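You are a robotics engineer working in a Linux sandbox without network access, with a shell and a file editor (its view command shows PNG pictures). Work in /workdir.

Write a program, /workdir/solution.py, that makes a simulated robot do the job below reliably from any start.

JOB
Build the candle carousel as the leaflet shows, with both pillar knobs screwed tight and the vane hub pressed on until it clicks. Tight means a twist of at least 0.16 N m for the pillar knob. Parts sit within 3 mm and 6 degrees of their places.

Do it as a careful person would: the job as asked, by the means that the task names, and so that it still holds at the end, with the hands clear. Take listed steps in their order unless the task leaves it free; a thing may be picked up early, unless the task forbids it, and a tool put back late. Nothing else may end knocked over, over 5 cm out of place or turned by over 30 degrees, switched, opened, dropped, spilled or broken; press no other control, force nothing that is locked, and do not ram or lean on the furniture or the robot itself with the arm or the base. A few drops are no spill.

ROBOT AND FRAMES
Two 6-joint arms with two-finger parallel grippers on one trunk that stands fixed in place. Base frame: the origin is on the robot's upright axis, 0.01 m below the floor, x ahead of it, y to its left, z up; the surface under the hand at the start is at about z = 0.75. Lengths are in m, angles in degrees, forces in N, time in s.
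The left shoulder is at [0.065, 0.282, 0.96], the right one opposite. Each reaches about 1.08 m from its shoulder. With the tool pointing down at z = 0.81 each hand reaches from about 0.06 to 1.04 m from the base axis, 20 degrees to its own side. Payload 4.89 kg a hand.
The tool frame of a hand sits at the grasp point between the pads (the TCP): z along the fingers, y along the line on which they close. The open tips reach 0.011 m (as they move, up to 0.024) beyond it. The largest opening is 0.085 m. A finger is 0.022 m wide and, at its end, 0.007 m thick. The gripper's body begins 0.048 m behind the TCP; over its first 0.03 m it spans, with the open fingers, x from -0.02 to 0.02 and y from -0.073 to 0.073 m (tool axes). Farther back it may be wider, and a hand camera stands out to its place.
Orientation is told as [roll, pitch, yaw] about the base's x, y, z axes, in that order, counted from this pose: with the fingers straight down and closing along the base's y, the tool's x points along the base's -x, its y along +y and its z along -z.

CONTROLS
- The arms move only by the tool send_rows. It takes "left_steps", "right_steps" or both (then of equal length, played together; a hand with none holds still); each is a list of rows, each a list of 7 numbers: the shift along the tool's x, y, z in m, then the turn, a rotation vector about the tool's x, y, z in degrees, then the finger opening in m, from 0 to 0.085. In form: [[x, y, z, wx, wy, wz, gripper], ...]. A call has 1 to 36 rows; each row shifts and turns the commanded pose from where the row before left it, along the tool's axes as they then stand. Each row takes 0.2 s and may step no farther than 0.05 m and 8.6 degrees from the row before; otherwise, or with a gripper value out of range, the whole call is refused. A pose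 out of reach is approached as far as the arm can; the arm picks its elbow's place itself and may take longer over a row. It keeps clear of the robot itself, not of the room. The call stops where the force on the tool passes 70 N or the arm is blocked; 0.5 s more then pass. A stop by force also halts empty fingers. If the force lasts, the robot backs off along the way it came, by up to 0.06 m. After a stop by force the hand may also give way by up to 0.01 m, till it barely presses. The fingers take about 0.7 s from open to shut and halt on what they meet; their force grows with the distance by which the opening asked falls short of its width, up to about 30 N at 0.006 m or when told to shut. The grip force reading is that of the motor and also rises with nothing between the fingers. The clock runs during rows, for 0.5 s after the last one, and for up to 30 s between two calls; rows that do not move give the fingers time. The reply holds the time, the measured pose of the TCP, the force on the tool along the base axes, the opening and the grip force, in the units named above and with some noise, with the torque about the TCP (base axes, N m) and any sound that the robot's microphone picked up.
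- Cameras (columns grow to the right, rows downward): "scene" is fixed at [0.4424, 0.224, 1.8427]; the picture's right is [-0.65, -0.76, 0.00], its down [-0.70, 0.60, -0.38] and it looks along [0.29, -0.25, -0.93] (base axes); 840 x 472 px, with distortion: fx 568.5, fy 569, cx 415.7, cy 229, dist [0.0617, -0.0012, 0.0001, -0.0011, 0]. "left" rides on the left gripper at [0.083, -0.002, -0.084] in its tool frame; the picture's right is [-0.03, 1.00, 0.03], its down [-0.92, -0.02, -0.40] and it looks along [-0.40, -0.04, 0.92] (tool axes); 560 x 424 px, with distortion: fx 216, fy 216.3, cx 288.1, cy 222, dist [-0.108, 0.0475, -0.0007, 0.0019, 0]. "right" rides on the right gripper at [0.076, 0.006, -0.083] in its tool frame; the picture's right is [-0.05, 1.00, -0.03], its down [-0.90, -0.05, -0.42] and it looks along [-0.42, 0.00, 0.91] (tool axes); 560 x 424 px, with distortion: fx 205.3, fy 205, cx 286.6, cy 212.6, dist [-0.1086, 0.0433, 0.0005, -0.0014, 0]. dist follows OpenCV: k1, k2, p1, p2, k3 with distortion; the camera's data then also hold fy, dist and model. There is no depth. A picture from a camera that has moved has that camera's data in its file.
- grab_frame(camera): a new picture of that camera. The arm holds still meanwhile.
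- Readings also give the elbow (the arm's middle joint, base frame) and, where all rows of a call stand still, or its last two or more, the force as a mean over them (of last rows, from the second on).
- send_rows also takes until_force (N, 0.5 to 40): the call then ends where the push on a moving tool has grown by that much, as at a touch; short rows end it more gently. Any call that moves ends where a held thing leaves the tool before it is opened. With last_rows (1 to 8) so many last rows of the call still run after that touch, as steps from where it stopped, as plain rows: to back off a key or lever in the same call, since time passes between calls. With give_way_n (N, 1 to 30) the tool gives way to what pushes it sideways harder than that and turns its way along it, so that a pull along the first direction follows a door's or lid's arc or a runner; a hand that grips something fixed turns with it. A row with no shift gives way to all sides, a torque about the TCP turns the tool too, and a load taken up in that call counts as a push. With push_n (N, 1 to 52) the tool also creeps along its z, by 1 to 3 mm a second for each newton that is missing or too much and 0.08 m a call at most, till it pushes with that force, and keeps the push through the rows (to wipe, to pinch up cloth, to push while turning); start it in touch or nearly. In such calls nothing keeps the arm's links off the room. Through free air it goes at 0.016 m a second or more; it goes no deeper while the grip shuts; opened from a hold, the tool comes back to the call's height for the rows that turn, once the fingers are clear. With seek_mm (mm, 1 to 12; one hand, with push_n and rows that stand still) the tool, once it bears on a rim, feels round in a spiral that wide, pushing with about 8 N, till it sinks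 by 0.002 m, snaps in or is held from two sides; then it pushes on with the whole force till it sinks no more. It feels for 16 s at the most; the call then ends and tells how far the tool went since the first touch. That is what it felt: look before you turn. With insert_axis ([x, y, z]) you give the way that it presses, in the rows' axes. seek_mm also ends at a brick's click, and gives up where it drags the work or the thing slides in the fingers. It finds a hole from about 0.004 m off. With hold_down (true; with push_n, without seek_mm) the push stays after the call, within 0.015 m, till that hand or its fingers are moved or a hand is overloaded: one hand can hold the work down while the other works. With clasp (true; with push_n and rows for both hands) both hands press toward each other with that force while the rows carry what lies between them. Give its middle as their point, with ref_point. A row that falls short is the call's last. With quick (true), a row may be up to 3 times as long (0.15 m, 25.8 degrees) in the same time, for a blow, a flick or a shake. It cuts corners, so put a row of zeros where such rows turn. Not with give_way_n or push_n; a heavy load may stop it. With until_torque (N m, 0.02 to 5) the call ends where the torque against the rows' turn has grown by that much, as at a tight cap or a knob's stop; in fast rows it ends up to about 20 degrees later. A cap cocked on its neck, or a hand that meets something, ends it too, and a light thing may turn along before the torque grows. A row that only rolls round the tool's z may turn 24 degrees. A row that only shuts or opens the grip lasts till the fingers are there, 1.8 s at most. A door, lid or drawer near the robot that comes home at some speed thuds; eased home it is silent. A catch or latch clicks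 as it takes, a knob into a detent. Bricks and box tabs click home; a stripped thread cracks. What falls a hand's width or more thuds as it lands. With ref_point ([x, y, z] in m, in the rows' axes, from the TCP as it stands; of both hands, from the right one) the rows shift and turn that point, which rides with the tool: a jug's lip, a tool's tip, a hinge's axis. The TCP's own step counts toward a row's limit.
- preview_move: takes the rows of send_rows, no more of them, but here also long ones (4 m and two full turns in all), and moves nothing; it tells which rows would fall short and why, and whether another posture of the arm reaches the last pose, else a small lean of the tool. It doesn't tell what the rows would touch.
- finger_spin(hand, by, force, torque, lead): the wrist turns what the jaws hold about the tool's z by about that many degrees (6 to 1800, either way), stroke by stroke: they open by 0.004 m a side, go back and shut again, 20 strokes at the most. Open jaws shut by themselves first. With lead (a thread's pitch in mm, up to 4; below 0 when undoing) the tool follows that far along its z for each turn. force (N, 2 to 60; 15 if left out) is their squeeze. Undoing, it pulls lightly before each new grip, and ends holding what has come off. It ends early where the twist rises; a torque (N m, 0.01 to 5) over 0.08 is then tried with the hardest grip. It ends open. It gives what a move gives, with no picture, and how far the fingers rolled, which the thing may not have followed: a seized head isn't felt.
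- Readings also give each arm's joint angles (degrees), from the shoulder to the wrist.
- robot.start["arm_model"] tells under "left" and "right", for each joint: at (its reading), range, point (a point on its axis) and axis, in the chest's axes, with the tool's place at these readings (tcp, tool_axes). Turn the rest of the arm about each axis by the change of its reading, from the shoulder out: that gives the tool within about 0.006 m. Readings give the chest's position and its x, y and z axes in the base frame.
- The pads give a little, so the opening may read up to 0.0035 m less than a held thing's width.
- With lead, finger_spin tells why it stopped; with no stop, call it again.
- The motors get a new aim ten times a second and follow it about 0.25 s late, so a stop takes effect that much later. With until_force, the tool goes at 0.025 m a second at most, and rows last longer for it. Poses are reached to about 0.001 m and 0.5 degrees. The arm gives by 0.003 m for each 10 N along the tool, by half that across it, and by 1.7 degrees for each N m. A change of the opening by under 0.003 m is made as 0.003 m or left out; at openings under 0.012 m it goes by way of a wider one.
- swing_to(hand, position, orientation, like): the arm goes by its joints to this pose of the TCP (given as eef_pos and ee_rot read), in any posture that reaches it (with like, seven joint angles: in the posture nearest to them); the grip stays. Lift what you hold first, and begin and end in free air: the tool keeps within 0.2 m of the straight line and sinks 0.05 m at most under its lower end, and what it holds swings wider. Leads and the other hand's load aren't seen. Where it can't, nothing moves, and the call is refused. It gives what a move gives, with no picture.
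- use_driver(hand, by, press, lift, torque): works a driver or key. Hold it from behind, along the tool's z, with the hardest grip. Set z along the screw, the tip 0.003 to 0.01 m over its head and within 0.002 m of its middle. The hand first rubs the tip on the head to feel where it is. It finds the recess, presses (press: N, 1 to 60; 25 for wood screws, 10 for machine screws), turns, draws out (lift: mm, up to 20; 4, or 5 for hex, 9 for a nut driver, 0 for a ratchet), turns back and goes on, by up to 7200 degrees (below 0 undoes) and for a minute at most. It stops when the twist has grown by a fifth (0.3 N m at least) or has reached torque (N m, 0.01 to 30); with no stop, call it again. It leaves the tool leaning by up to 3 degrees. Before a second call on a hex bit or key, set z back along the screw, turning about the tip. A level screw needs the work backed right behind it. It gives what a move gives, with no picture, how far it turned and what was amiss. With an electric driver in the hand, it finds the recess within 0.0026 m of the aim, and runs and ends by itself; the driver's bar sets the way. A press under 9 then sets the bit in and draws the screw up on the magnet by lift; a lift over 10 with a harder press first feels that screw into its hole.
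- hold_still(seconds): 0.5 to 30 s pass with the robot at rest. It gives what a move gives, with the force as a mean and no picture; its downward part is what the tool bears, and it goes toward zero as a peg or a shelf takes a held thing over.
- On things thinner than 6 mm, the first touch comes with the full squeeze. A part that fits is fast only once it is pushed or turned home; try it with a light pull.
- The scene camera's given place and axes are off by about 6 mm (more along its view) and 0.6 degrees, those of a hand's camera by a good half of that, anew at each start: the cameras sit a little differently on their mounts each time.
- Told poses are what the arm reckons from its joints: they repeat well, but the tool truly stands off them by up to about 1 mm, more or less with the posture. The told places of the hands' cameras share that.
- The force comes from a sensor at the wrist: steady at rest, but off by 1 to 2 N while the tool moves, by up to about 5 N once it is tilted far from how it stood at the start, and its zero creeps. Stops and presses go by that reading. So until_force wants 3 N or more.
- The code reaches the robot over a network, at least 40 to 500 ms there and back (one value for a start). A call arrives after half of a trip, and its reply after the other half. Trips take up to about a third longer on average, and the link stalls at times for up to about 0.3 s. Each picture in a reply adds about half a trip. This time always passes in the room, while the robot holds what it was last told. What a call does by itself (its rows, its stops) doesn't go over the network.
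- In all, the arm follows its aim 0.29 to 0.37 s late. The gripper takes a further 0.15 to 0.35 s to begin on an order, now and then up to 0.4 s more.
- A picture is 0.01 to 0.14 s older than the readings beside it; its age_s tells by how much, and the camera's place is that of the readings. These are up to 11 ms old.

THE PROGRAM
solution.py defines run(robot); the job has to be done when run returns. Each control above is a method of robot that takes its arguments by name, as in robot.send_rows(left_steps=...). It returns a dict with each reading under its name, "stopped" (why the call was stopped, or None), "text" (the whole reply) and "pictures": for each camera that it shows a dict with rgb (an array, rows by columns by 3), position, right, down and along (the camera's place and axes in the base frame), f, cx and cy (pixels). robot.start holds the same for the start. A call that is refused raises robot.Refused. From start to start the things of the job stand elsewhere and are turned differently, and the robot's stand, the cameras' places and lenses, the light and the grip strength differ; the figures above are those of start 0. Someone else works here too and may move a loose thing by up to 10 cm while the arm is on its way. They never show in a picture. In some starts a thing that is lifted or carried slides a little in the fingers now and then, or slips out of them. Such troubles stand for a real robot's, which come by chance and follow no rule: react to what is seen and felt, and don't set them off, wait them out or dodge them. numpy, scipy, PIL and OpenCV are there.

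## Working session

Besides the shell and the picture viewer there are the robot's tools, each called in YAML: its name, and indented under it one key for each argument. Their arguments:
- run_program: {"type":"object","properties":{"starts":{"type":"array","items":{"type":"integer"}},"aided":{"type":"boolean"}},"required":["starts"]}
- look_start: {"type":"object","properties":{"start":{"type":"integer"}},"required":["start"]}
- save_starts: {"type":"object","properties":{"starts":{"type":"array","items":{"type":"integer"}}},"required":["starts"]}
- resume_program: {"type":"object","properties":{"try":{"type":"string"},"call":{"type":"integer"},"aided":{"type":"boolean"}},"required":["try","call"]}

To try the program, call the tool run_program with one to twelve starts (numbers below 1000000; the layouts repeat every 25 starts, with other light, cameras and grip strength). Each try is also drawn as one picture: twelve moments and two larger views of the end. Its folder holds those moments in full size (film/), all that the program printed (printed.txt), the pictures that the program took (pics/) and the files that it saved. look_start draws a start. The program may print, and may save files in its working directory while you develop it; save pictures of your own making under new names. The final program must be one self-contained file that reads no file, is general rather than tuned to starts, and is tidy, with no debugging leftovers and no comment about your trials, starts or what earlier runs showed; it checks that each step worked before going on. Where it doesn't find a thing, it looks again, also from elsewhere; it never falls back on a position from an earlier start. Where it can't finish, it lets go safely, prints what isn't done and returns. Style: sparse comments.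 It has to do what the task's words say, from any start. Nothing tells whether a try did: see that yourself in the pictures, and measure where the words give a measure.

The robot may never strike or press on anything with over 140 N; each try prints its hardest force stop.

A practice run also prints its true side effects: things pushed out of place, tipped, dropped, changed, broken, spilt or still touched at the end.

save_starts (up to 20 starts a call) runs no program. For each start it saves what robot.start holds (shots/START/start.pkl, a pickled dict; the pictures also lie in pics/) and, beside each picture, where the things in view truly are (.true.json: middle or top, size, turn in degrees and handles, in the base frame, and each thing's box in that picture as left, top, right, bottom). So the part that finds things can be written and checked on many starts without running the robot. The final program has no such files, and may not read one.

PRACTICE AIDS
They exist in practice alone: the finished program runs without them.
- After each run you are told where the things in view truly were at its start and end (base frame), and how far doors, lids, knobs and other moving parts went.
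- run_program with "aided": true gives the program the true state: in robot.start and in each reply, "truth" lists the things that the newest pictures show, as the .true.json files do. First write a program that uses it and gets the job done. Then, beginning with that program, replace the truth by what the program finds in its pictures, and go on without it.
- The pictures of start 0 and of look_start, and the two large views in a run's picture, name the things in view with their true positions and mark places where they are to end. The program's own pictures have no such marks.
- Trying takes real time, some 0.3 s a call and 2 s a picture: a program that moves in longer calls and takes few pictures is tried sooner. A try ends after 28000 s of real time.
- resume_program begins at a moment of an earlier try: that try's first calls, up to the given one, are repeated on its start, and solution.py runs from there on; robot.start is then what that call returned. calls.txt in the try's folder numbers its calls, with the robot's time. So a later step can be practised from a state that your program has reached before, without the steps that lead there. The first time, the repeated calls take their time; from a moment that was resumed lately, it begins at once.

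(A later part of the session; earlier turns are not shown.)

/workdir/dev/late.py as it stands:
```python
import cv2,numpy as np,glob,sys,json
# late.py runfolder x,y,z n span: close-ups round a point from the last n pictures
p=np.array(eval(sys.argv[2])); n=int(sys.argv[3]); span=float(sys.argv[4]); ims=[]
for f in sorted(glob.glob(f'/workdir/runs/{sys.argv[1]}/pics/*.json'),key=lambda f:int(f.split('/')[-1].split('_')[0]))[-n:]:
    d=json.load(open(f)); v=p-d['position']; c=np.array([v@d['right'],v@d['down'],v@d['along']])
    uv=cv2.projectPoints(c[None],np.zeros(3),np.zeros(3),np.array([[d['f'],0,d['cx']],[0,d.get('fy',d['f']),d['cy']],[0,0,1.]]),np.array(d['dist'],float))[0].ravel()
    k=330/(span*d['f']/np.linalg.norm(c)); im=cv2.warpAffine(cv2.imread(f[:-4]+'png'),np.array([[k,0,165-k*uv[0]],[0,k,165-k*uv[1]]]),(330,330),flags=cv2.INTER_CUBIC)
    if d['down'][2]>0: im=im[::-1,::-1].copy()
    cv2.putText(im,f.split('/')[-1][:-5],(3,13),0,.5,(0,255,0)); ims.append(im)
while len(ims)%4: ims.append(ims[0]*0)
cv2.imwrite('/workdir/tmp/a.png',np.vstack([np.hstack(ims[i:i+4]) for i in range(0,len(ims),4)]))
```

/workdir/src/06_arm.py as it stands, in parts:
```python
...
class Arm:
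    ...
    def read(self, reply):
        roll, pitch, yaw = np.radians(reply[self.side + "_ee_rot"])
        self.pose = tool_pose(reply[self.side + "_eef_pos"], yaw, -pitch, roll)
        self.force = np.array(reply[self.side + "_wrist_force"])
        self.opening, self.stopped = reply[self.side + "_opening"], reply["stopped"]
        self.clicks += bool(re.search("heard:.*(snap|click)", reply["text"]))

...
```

View /workdir/tmp/a.png

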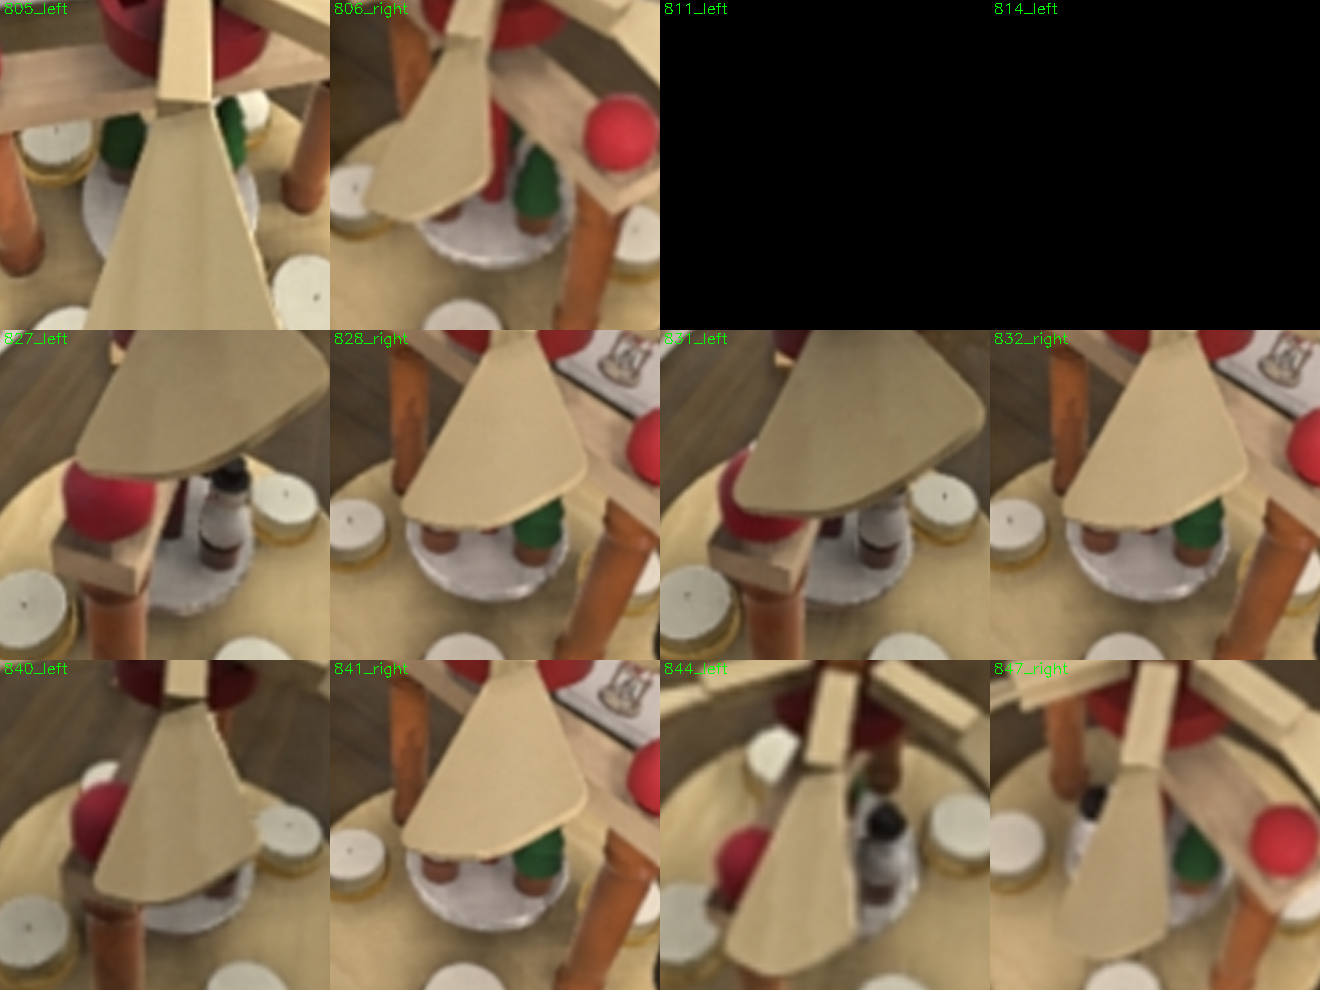

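run_program:
  starts: [544,545,546,547,548,549]

```text
start 544: the program ran to its end; ended at 1684 s after 820 calls; force stops 0; side effects: none; picture: runs/077_start544/film.png
truly, at the start (base frame, m): carousel base middle [0.808, -0.156, 0.823], turned -101.0 degrees; turntable middle [0.801, -0.593, 0.836], turned -9.0 degrees; snowman middle [0.991, -0.235, 0.775], turned 30.0 degrees; fir tree middle [0.683, -0.505, 0.775], turned -92.0 degrees; fir tree middle [0.849, -0.342, 0.775], turned -72.0 degrees; pillar middle [0.853, -0.448, 0.813], turned -153.0 degrees; pillar middle [0.821, -0.477, 0.813], turned 0.0 degrees; crossbar middle [0.612, -0.2, 0.751], turned 75.0 degrees; vane middle [0.73, 0.28, 0.752], turned -130.0 degrees; vane middle [0.838, 0.302, 0.752], turned 82.0 degrees; vane middle [0.795, 0.096, 0.752], turned 95.0 degrees; vane middle [1.055, 0.191, 0.752], turned -21.0 degrees; vane middle [1.023, 0.088, 0.752], turned 169.0 degrees; vane middle [0.955, -0.005, 0.752], turned -140.0 degrees; cream tealight middle [0.654, -0.583, 0.753], turned -101.0 degrees; cream tealight middle [0.566, -0.538, 0.753], turned -26.0 degrees
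truly, at the end (base frame, m): carousel base middle [0.805, -0.155, 0.823], turned -104.0 degrees; turntable middle [0.806, -0.155, 0.846], turned 161.0 degrees; snowman middle [0.78, -0.16, 0.827], turned 12.0 degrees; fir tree middle [0.815, -0.129, 0.827], turned -168.0 degrees; fir tree middle [0.824, -0.175, 0.827], turned 59.0 degrees; pillar middle [0.787, -0.227, 0.823], turned 58.0 degrees; pillar middle [0.824, -0.083, 0.823], turned -36.0 degrees; crossbar middle [0.805, -0.155, 0.885], turned 76.0 degrees; vane middle [0.74, -0.156, 0.928], turned -179.0 degrees; vane middle [0.772, -0.098, 0.927], turned 121.0 degrees; vane middle [0.873, -0.153, 0.927], turned 1.0 degrees; vane middle [0.841, -0.212, 0.927], turned -59.0 degrees; vane middle [0.774, -0.213, 0.927], turned -119.0 degrees; vane middle [0.838, -0.096, 0.927], turned 61.0 degrees; cream tealight middle [0.844, -0.22, 0.775], turned -26.0 degrees; cream tealight middle [0.766, -0.091, 0.775], turned 51.0 degrees
Trying again: something has been moved.
Looking for the knob.
The carousel is built.

start 545: the program ran to its end; ended at 1653 s after 825 calls; force stops 0; side effects: none; picture: runs/077_start545/film.png
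truly, at the start (base frame, m): carousel base middle [0.829, 0.06, 0.827], turned -83.0 degrees; turntable middle [1.021, -0.298, 0.828], turned 166.0 degrees; snowman middle [0.756, -0.17, 0.779], turned -7.0 degrees; fir tree middle [1.042, -0.158, 0.779], turned 108.0 degrees; fir tree middle [0.683, -0.16, 0.779], turned -130.0 degrees; pillar middle [0.95, -0.139, 0.817], turned -119.0 degrees; pillar middle [0.917, -0.199, 0.817], turned 170.0 degrees; crossbar middle [0.698, 0.018, 0.755], turned -83.0 degrees; vane middle [0.724, 0.474, 0.755], turned 104.0 degrees; vane middle [0.694, 0.285, 0.771], turned -3.0 degrees; vane middle [0.642, 0.483, 0.755], turned 97.0 degrees; vane middle [1.005, 0.184, 0.755], turned 96.0 degrees; vane middle [0.981, 0.427, 0.755], turned -33.0 degrees; vane middle [1.022, 0.285, 0.755], turned 5.0 degrees; cream tealight middle [0.68, -0.105, 0.757], turned -154.0 degrees; cream tealight middle [0.747, -0.3, 0.757], turned -163.0 degrees
truly, at the end (base frame, m): carousel base middle [0.755, 0.063, 0.827], turned -53.0 degrees; turntable middle [0.756, 0.063, 0.85], turned -20.0 degrees; snowman middle [0.747, 0.038, 0.831], turned 33.0 degrees; fir tree middle [0.738, 0.084, 0.831], turned 13.0 degrees; fir tree middle [0.782, 0.068, 0.831], turned 90.0 degrees; pillar middle [0.711, 0.122, 0.827], turned -90.0 degrees; pillar middle [0.8, 0.004, 0.827], turned -111.0 degrees; crossbar middle [0.756, 0.063, 0.889], turned 127.0 degrees; vane middle [0.702, 0.025, 0.931], turned -144.0 degrees; vane middle [0.749, 0.13, 0.93], turned 96.0 degrees; vane middle [0.81, 0.103, 0.93], turned 36.0 degrees; vane middle [0.695, 0.091, 0.931], turned 156.0 degrees; vane middle [0.763, -0.003, 0.931], turned -84.0 degrees; vane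 middle [0.817, 0.037, 0.931], turned -24.0 degrees; cream tealight middle [0.745, -0.011, 0.779], turned -132.0 degrees; cream tealight middle [0.766, 0.138, 0.779], turned -97.0 degrees
Trying again: something has been moved.
Looking for the tealight.
The carousel is built.

start 546: the program ran to its end; ended at 1820 s after 949 calls; force stops 0; side effects: none; picture: runs/077_start546/film.png
truly, at the start (base frame, m): carousel base middle [0.857, -0.012, 0.81], turned -115.0 degrees; turntable middle [0.982, -0.407, 0.811], turned -171.0 degrees; snowman middle [0.834, -0.216, 0.762], turned 165.0 degrees; fir tree middle [0.664, -0.13, 0.762], turned -78.0 degrees; fir tree middle [0.707, -0.428, 0.762], turned 161.0 degrees; pillar middle [0.905, -0.248, 0.8], turned 128.0 degrees; pillar middle [0.917, -0.285, 0.8], turned -50.0 degrees; crossbar middle [0.655, 0.017, 0.738], turned 78.0 degrees; vane middle [0.706, 0.429, 0.738], turned 64.0 degrees; vane middle [0.808, 0.261, 0.754], turned -9.0 degrees; vane middle [0.795, 0.152, 0.738], turned 3.0 degrees; vane middle [1.057, 0.294, 0.738], turned -99.0 degrees; vane middle [0.965, 0.308, 0.738], turned 67.0 degrees; vane middle [1.002, 0.16, 0.738], turned -31.0 degrees; cream tealight middle [0.598, -0.384, 0.74], turned 35.0 degrees; cream tealight middle [0.784, -0.322, 0.74], turned 109.0 degrees
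truly, at the end (base frame, m): carousel base middle [0.798, -0.018, 0.81], turned -69.0 degrees; turntable middle [0.798, -0.018, 0.833], turned 18.0 degrees; snowman middle [0.772, -0.012, 0.814], turned 164.0 degrees; fir tree middle [0.817, 0.002, 0.813], turned 120.0 degrees; fir tree middle [0.807, -0.043, 0.814], turned -76.0 degrees; pillar middle [0.771, 0.052, 0.81], turned 101.0 degrees; pillar middle [0.824, -0.087, 0.81], turned -30.0 degrees; crossbar middle [0.798, -0.018, 0.872], turned -69.0 degrees; vane middle [0.84, -0.07, 0.913], turned -52.0 degrees; vane middle [0.758, 0.035, 0.914], turned 128.0 degrees; vane middle [0.733, -0.027, 0.914], turned -172.0 degrees; vane middle [0.824, 0.044, 0.913], turned 68.0 degrees; vane middle [0.774, -0.08, 0.914], turned -112.0 degrees; vane middle [0.865, -0.009, 0.913], turned 8.0 degrees; cream tealight middle [0.829, 0.05, 0.762], turned 86.0 degrees; cream tealight middle [0.866, -0.049, 0.762], turned 115.0 degrees
Trying again: something has been moved.
Looking for the snowman.
Looking for the vane.
Looking for the vane.
Looking for the vane.
The carousel is built.

start 547: the program ran to its end; ended at 1948 s after 807 calls; force stops 0; side effects: none; picture: runs/077_start547/film.png
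truly, at the start (base frame, m): carousel base middle [0.902, -0.164, 0.808], turned -172.0 degrees; turntable middle [0.88, -0.552, 0.809], turned 1.0 degrees; snowman middle [1.004, -0.414, 0.76], turned -73.0 degrees; fir tree middle [0.649, -0.136, 0.76], turned -119.0 degrees; fir tree middle [0.821, -0.355, 0.76], turned -102.0 degrees; pillar middle [0.92, -0.343, 0.798], turned -42.0 degrees; pillar middle [0.921, -0.415, 0.798], turned -96.0 degrees; crossbar middle [0.74, -0.18, 0.736], turned 100.0 degrees; vane middle [0.788, 0.287, 0.737], turned 165.0 degrees; vane middle [0.67, -0.039, 0.737], turned -121.0 degrees; vane middle [0.775, 0.039, 0.752], turned -10.0 degrees; vane middle [0.914, 0.242, 0.737], turned 135.0 degrees; vane middle [0.914, 0.136, 0.752], turned 13.0 degrees; vane middle [1.029, 0.187, 0.737], turned -103.0 degrees; cream tealight middle [0.618, -0.447, 0.738], turned 70.0 degrees; cream tealight middle [0.636, -0.357, 0.738], turned -69.0 degrees
truly, at the end (base frame, m): carousel base middle [0.878, -0.172, 0.808], turned 120.0 degrees; turntable middle [0.878, -0.171, 0.831], turned 107.0 degrees; snowman middle [0.858, -0.153, 0.812], turned 170.0 degrees; fir tree middle [0.904, -0.163, 0.812], turned 63.0 degrees; fir tree middle [0.872, -0.198, 0.812], turned 5.0 degrees; pillar middle [0.84, -0.108, 0.808], turned -142.0 degrees; crossbar middle [0.878, -0.171, 0.87], turned -59.0 degrees; vane middle [0.938, -0.141, 0.911], turned 26.0 degrees; vane middle [0.883, -0.104, 0.911], turned 86.0 degrees; vane middle [0.873, -0.236, 0.913], turned -94.0 degrees; vane middle [0.823, -0.133, 0.912], turned 146.0 degrees; vane middle [0.933, -0.207, 0.912], turned -34.0 degrees; vane middle [0.818, -0.199, 0.912], turned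 -154.0 degrees; cream tealight middle [0.896, -0.098, 0.76], turned 55.0 degrees; cream tealight middle [0.859, -0.245, 0.76], turned -99.0 degrees; cream tealight middle [0.951, -0.191, 0.76], turned -165.0 degrees
Looking for the vane.
The carousel is built.

start 548: the program ran to its end; ended at 2158 s after 932 calls; force stops 0; side effects: none; picture: runs/077_start548/film.png
truly, at the start (base frame, m): carousel base middle [0.879, -0.092, 0.821], turned -36.0 degrees; turntable middle [0.629, -0.455, 0.822], turned -99.0 degrees; snowman middle [0.579, -0.389, 0.773], turned -166.0 degrees; fir tree middle [0.705, -0.135, 0.773], turned -141.0 degrees; fir tree middle [0.971, -0.455, 0.773], turned -54.0 degrees; pillar middle [0.878, -0.301, 0.811], turned -130.0 degrees; pillar middle [0.841, -0.378, 0.811], turned -94.0 degrees; crossbar middle [0.649, -0.051, 0.749], turned -97.0 degrees; vane middle [0.795, 0.389, 0.749], turned 163.0 degrees; vane middle [0.657, 0.083, 0.749], turned 169.0 degrees; vane middle [0.733, 0.176, 0.766], turned 75.0 degrees; vane middle [0.965, 0.249, 0.749], turned 155.0 degrees; vane middle [0.918, 0.2, 0.764], turned 16.0 degrees; vane middle [1.062, 0.122, 0.749], turned -91.0 degrees; cream tealight middle [0.595, -0.282, 0.751], turned 165.0 degrees; cream tealight middle [0.625, -0.182, 0.751], turned 97.0 degrees
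truly, at the end (base frame, m): carousel base middle [0.858, -0.133, 0.821], turned -75.0 degrees; turntable middle [0.858, -0.133, 0.844], turned 69.0 degrees; snowman middle [0.854, -0.107, 0.825], turned 126.0 degrees; fir tree middle [0.883, -0.143, 0.825], turned 2.0 degrees; fir tree middle [0.837, -0.15, 0.825], turned -4.0 degrees; pillar middle [0.878, -0.204, 0.821], turned 128.0 degrees; pillar middle [0.839, -0.062, 0.821], turned -94.0 degrees; crossbar middle [0.858, -0.133, 0.883], turned 105.0 degrees; vane middle [0.908, -0.09, 0.925], turned 40.0 degrees; vane middle [0.846, -0.067, 0.924], turned 100.0 degrees; vane middle [0.869, -0.198, 0.925], turned -80.0 degrees; vane middle [0.795, -0.109, 0.924], turned 160.0 degrees; vane middle [0.806, -0.175, 0.925], turned -140.0 degrees; vane middle [0.92, -0.155, 0.925], turned -20.0 degrees; cream tealight middle [0.896, -0.067, 0.773], turned -149.0 degrees; cream tealight middle [0.821, -0.198, 0.773], turned 109.0 degrees
Trying again: the tree slipped out of the fingers.
Looking for the tree.
Looking for the pillar.
Trying again: the vane slipped out of the fingers.
Looking for the vane.
The carousel is built.

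start 549: the program ran to its end; ended at 1663 s after 859 calls; force stops 0; side effects: none; picture: runs/077_start549/film.png
truly, at the start (base frame, m): carousel base middle [0.796, -0.026, 0.818], turned -97.0 degrees; turntable middle [0.981, -0.323, 0.831], turned -94.0 degrees; snowman middle [0.798, -0.441, 0.77], turned -123.0 degrees; fir tree middle [1.011, 0.02, 0.77], turned 67.0 degrees; fir tree middle [0.682, -0.255, 0.77], turned -72.0 degrees; pillar middle [0.975, -0.193, 0.808], turned -127.0 degrees; pillar middle [0.996, -0.257, 0.808], turned 84.0 degrees; crossbar middle [0.661, -0.024, 0.746], turned -82.0 degrees; vane middle [0.646, 0.277, 0.763], turned 23.0 degrees; vane middle [0.626, 0.388, 0.747], turned -40.0 degrees; vane middle [0.719, 0.185, 0.747], turned -73.0 degrees; vane middle [0.941, 0.229, 0.747], turned 91.0 degrees; vane middle [0.84, 0.263, 0.763], turned -5.0 degrees; vane middle [0.834, 0.191, 0.763], turned -5.0 degrees; cream tealight middle [0.757, -0.268, 0.748], turned 57.0 degrees; cream tealight middle [0.658, -0.177, 0.748], turned -170.0 degrees
truly, at the end (base frame, m): carousel base middle [0.798, -0.032, 0.818], turned -104.0 degrees; turntable middle [0.798, -0.032, 0.841], turned 154.0 degrees; snowman middle [0.772, -0.034, 0.823], turned -104.0 degrees; fir tree middle [0.81, -0.008, 0.823], turned -35.0 degrees; fir tree middle [0.814, -0.054, 0.822], turned 51.0 degrees; pillar middle [0.781, -0.103, 0.818], turned -110.0 degrees; pillar middle [0.815, 0.041, 0.818], turned 40.0 degrees; crossbar middle [0.798, -0.031, 0.88], turned -104.0 degrees; vane middle [0.734, -0.018, 0.923], turned 168.0 degrees; vane middle [0.844, 0.017, 0.922], turned 48.0 degrees; vane middle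 [0.864, -0.046, 0.922], turned -12.0 degrees; vane middle [0.754, -0.081, 0.923], turned -132.0 degrees; vane middle [0.819, -0.095, 0.922], turned -72.0 degrees; vane middle [0.779, 0.031, 0.923], turned 108.0 degrees; cream tealight middle [0.759, 0.033, 0.771], turned 104.0 degrees; cream tealight middle [0.733, -0.071, 0.771], turned -169.0 degrees
The carousel is built.
```

```bash
cd /workdir && python3 dev/judge.py - <<'E'
544 b805,-155,823,-104 T806,-155,846,161 s780,-160,827 t815,-129,827 t824,-175,827 p787,-227,823 p824,-83,823 c805,-155,885 v740,-156,928,-179 v772,-98,927,121 v873,-153,927,1 v841,-212,927,-59 v774,-213,927,-119 v838,-96,927,61 l844,-220,775 l766,-91,775
545 b755,63,827,-53 T756,63,850,-20 s747,38,831 t738,84,831 t782,68,831 p711,122,827 p800,4,827 c756,63,889 v702,25,931,-144 v749,130,930,96 v810,103,930,36 v695,91,931,156 v763,-3,931,-84 v817,37,931,-24 l745,-11,779 l766,138,779
546 b798,-18,810,-69 T798,-18,833,18 s772,-12,814 t817,2,813 t807,-43,814 p771,52,810 p824,-87,810 c798,-18,872 v840,-70,913,-52 v758,35,914,128 v733,-27,914,-172 v824,44,913,68 v774,-80,914,-112 v865,-9,913,8 l829,50,762 l866,-49,762
547 b878,-172,808,120 T878,-171,831,107 s858,-153,812 t904,-163,812 t872,-198,812 p840,-108,808 c878,-171,870 v938,-141,911,26 v883,-104,911,86 v873,-236,913,-94 v823,-133,912,146 v933,-207,912,-34 v818,-199,912,-154 l896,-98,760 l859,-245,760 l951,-191,760
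548 b858,-133,821,-75 T858,-133,844,69 s854,-107,825 t883,-143,825 t837,-150,825 p878,-204,821 p839,-62,821 c858,-133,883 v908,-90,925,40 v846,-67,924,100 v869,-198,925,-80 v795,-109,924,160 v806,-175,925,-140 v920,-155,925,-20 l896,-67,773 l821,-198,773
549 b798,-32,818,-104 T798,-32,841,154 s772,-34,823 t810,-8,823 t814,-54,822 p781,-103,818 p815,41,818 c798,-31,880 v734,-18,923,168 v844,17,922,48 v864,-46,922,-12 v754,-81,923,-132 v819,-95,922,-72 v779,31,923,108 l759,33,771 l733,-71,771
E
python3 dev/ends.py 077 544:.805,-.155,.823 545:.755,.063,.827 546:.798,-.018,.810 547:.878,-.172,.808 548:.858,-.133,.821 549:.798,-.032,.818
cat src/*.py | cmp - solution.py && cmp solution.py runs/077_start549/solution.py && cmp solution.py runs/076_start538/solution.py && echo "same file as tried"; python3 dev/lint.py; grep -nE "open\(|imread|imwrite|pickle|np\.load|truth|TODO|start ?[0-9]" solution.py; grep -n "^import\|^from\|print(" solution.py; grep -n "#" solution.py | cut -c1-140
```

```text
544 turntable 1:1.0 crossbar 1:0.0 pillar 2:1.1 tealight 2:0.8 tree 2:1.3 snowman 1:1.5 vane 6:2.2 vyaw 0
545 turntable 1:1.0 crossbar 1:1.0 pillar 2:0.5 tealight 2:0.9 tree 2:0.5 snowman 1:1.3 vane 6:2.2 vyaw 0
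546 turntable 1:0.0 crossbar 1:0.0 pillar 2:1.0 tealight 2:0.7 tree 2:1.4 snowman 1:0.6 vane 6:1.9 vyaw 0
547 turntable 1:1.0 crossbar 1:1.0 pillar 1:1.0 tealight 3:2.1 tree 2:1.1 snowman 1:0.6 vane 6:2.4 vyaw 0
548 turntable 1:0.0 crossbar 1:0.0 pillar 2:1.0 tealight 2:1.2 tree 2:0.4 snowman 1:0.7 vane 6:2.0 vyaw 0
549 turntable 1:0.0 crossbar 1:1.0 pillar 2:1.5 tealight 2:1.3 tree 2:1.0 snowman 1:1.4 vane 6:1.8 vyaw 0
same file as tried
unused def run
2217 lines
7:import collections
8:import contextlib
9:import functools
10:import heapq
11:import itertools
12:import math
13:import random
14:import re
16:import cv2
17:import numpy as np
18:from scipy.spatial import ConvexHull, cKDTree
19:from scipy.spatial.distance import cdist
20:from scipy.spatial.transform import Rotation
1531:            print(f"Looking for the {thing.kind}.")
1749:                print(f"Trying again: {trouble}.")
2213:        print("The carousel is built.")
2215:        print(f"Stopped, as {reason}. Not done: {', '.join(builder.to_do())}.")
38:# ---------------------------------------------------------------- geometry
103:# ------------------------------------------------------------------ shapes
104:# Shapes are written in millimetres.
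309:# ------------------------------------------------------------------ vision
492:        # Bright things look larger than they are, by an amount of each camera's own.
532:# ----------------------------------------------------------------- finding
695:# The ways to lay a thing down. Each takes more turning over than the one before.
777:            # Upside down it looks much as it does with its peg over the table's edge.
853:# -------------------------------------------------------------------- arms
1067:# ---------------------------------------------------------------- planning
1354:# ---------------------------------------------------------------- handling
1361:# A tealight's foil cup gives way under the full squeeze.
1445:            # Its long edges still fit when it has been pushed lengthwise.
1650:            # Near the end of the reach the hand leans so far that a fingertip has to brush the table.
1691:# ---------------------------------------------------------------- building
```

View /workdir/tmp/a.png

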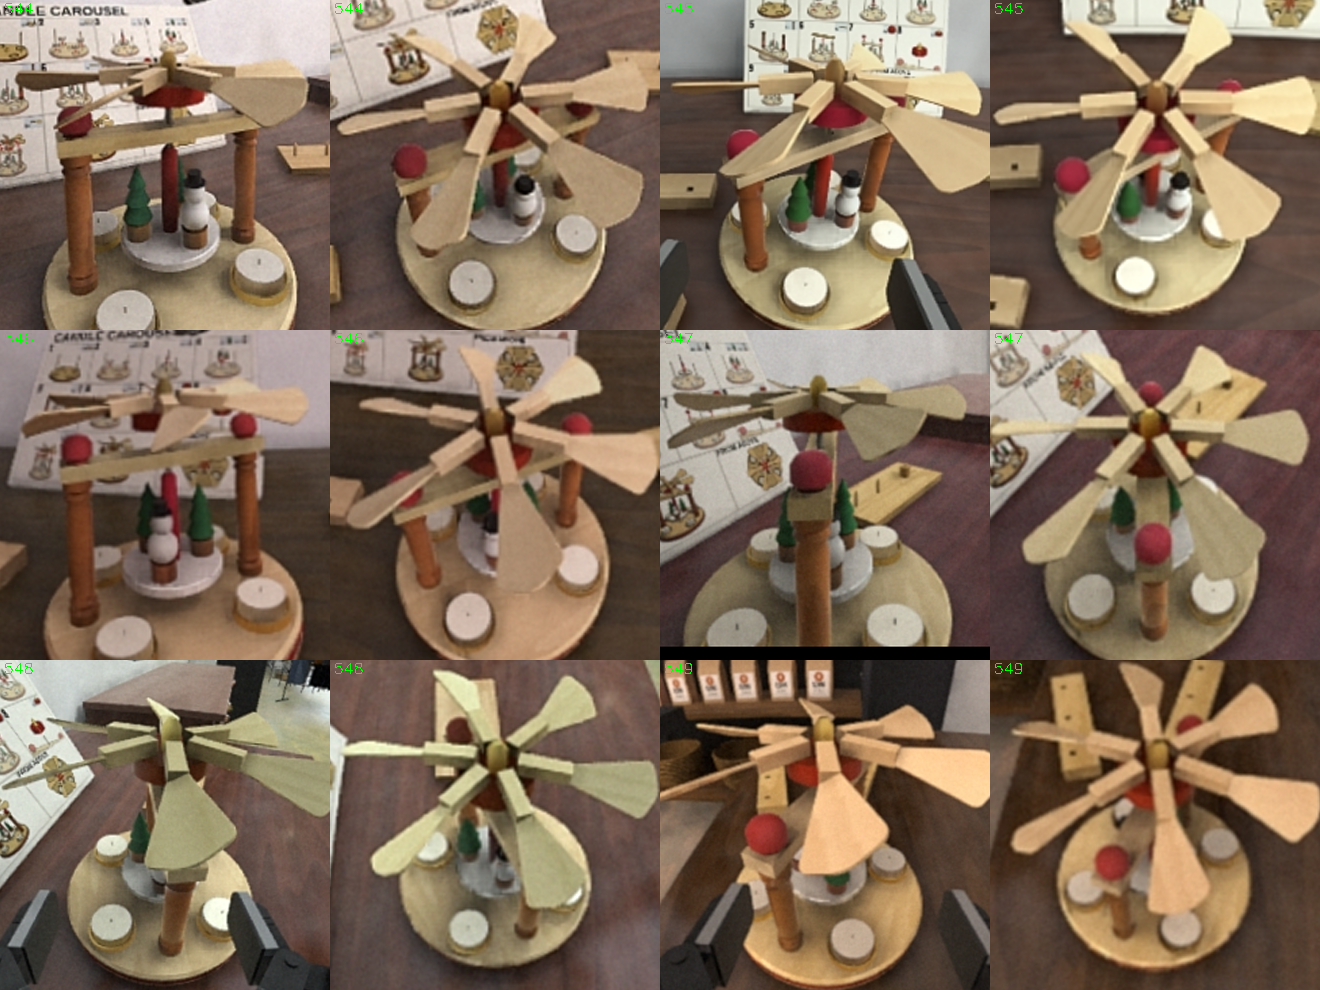

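View /workdir/runs/077_start546/film.png

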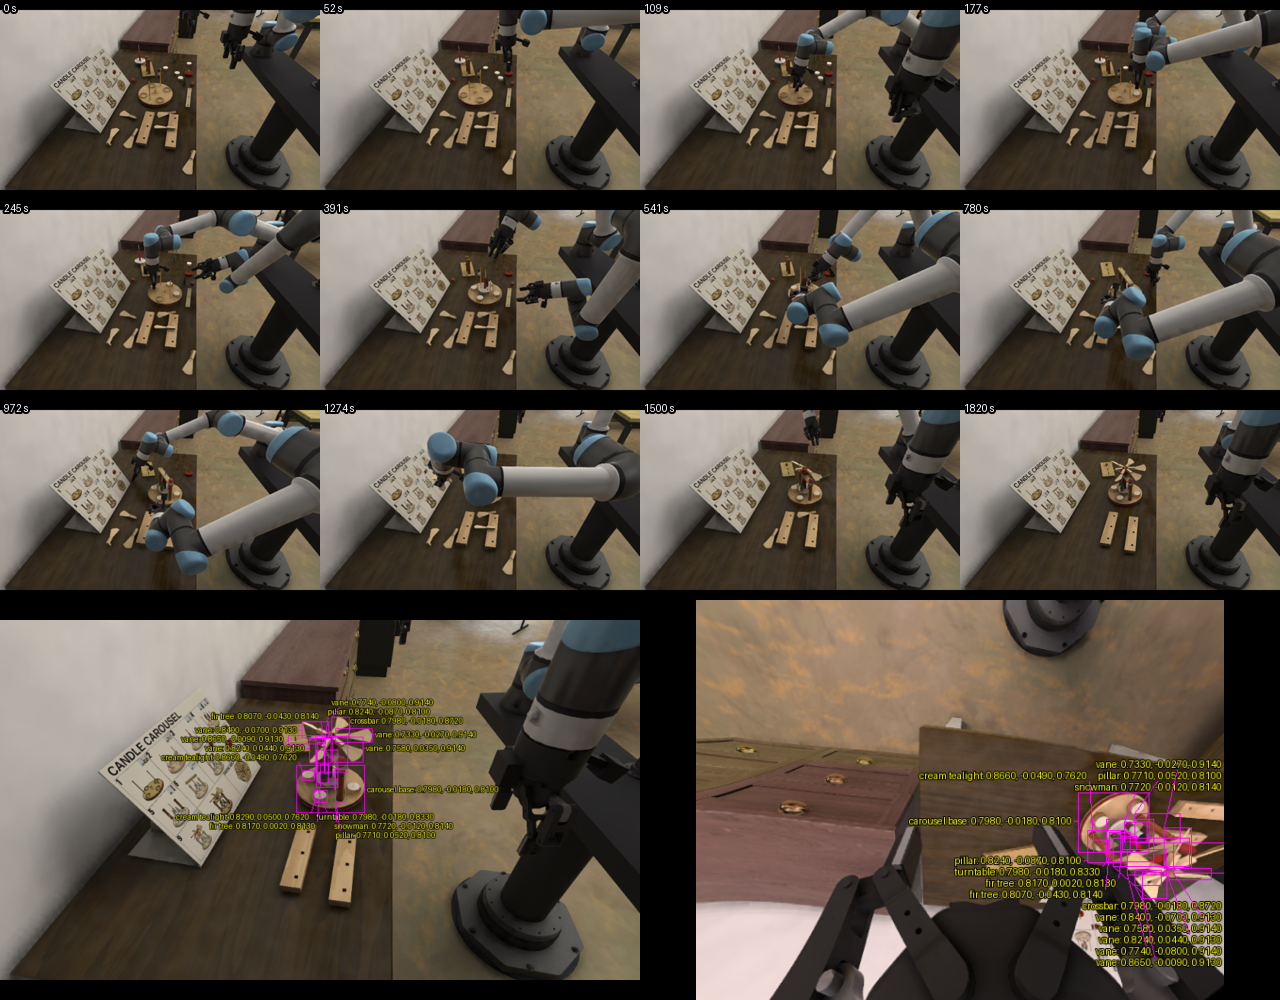

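View /workdir/runs/077_start548/film.png

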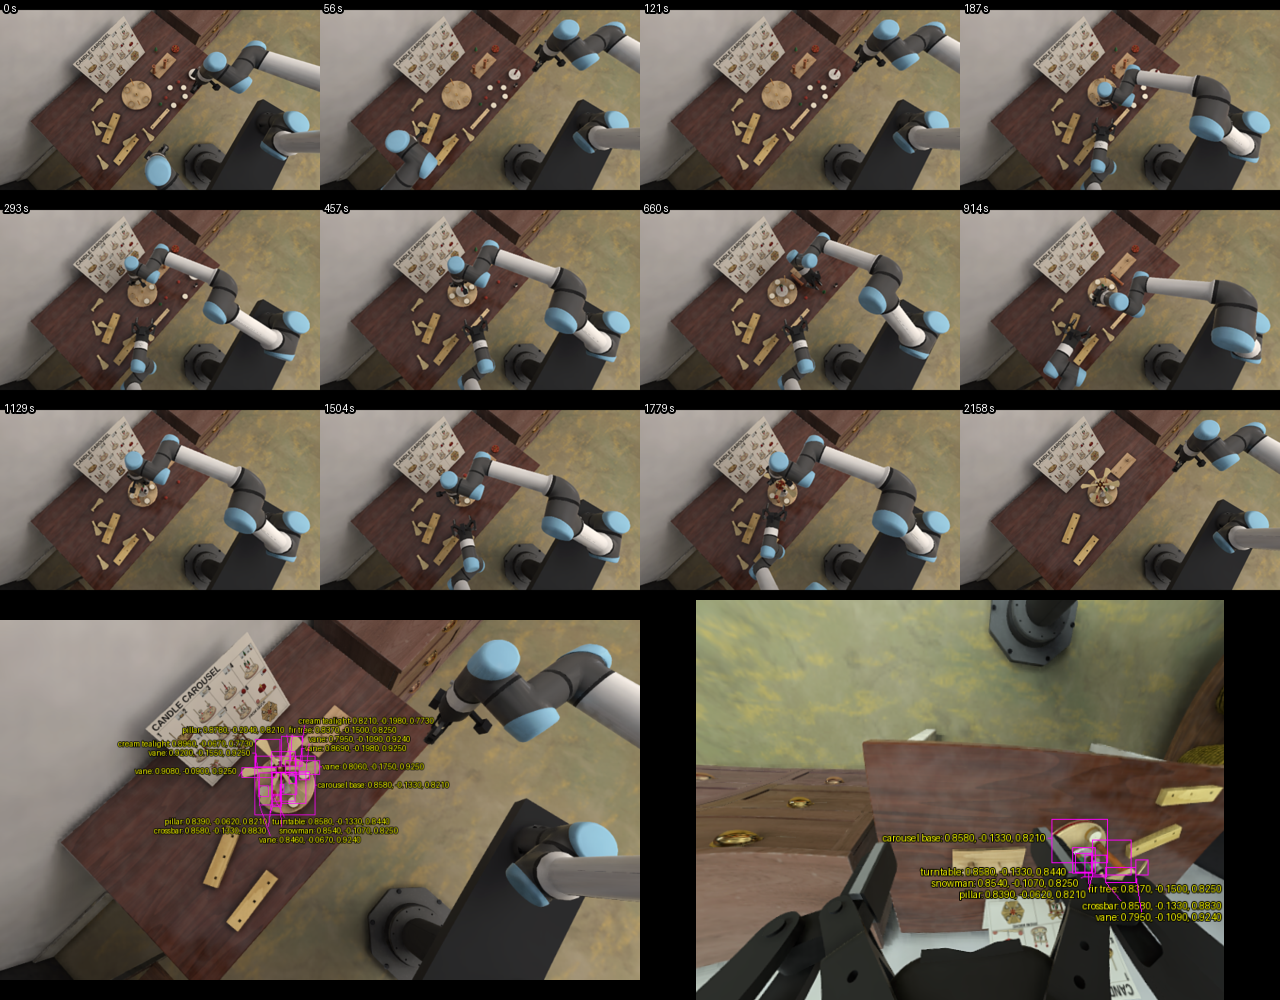

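```bash
cd /workdir && python3 - <<'E'
s=open('dev/late.py').read()
s=s.replace("[-n:]:","[:]:\n    if not 120<int(f.split('/')[-1].split('_')[0])<420: continue")
s=s.replace("    k=330/","    if c[2]<=0 or not(60<uv[0]<500 and 50<uv[1]<300) or np.hypot(*c[:2])>1.5*c[2]: continue\n    k=330/")
s=s.replace("while len(ims)%4","ims=[ims[int(i)] for i in np.linspace(0,len(ims)-1,min(16,len(ims)))]\nwhile len(ims)%4")
open('tmp/l2.py','w').write(s)
E
python3 tmp/l2.py 077_start548 .86,-.34,.79 0 .28
```

```text
(no output)
```

View /workdir/tmp/a.png

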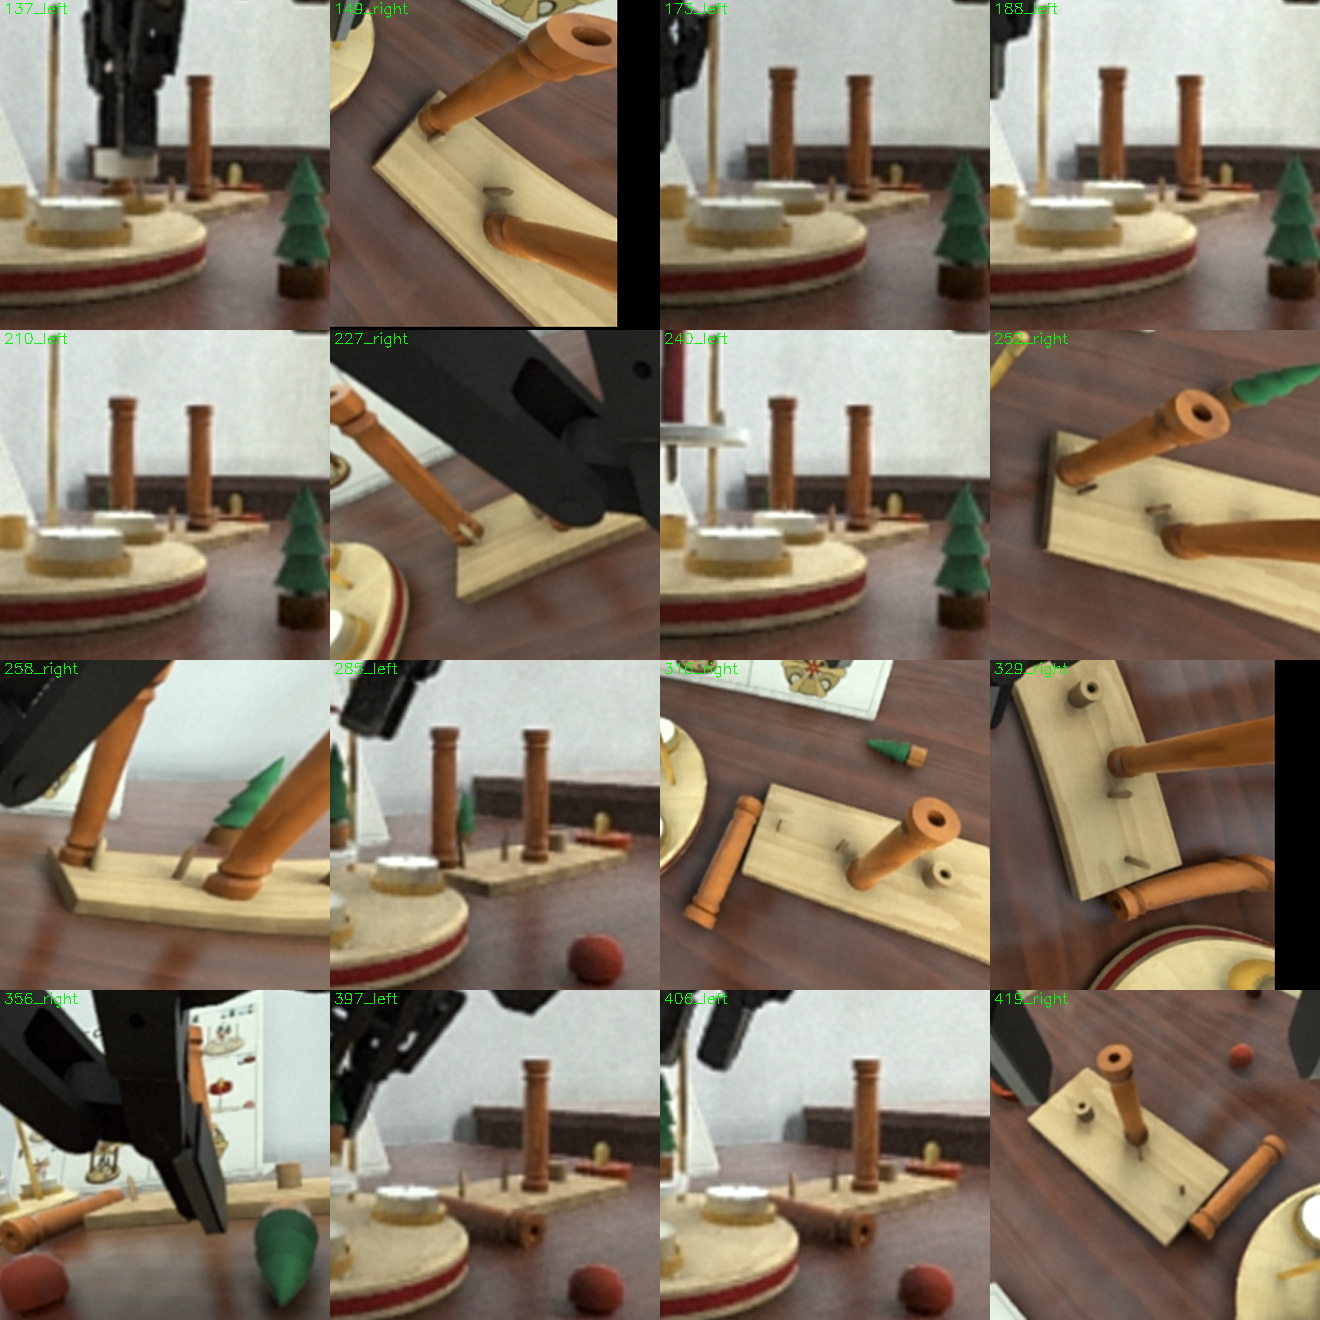

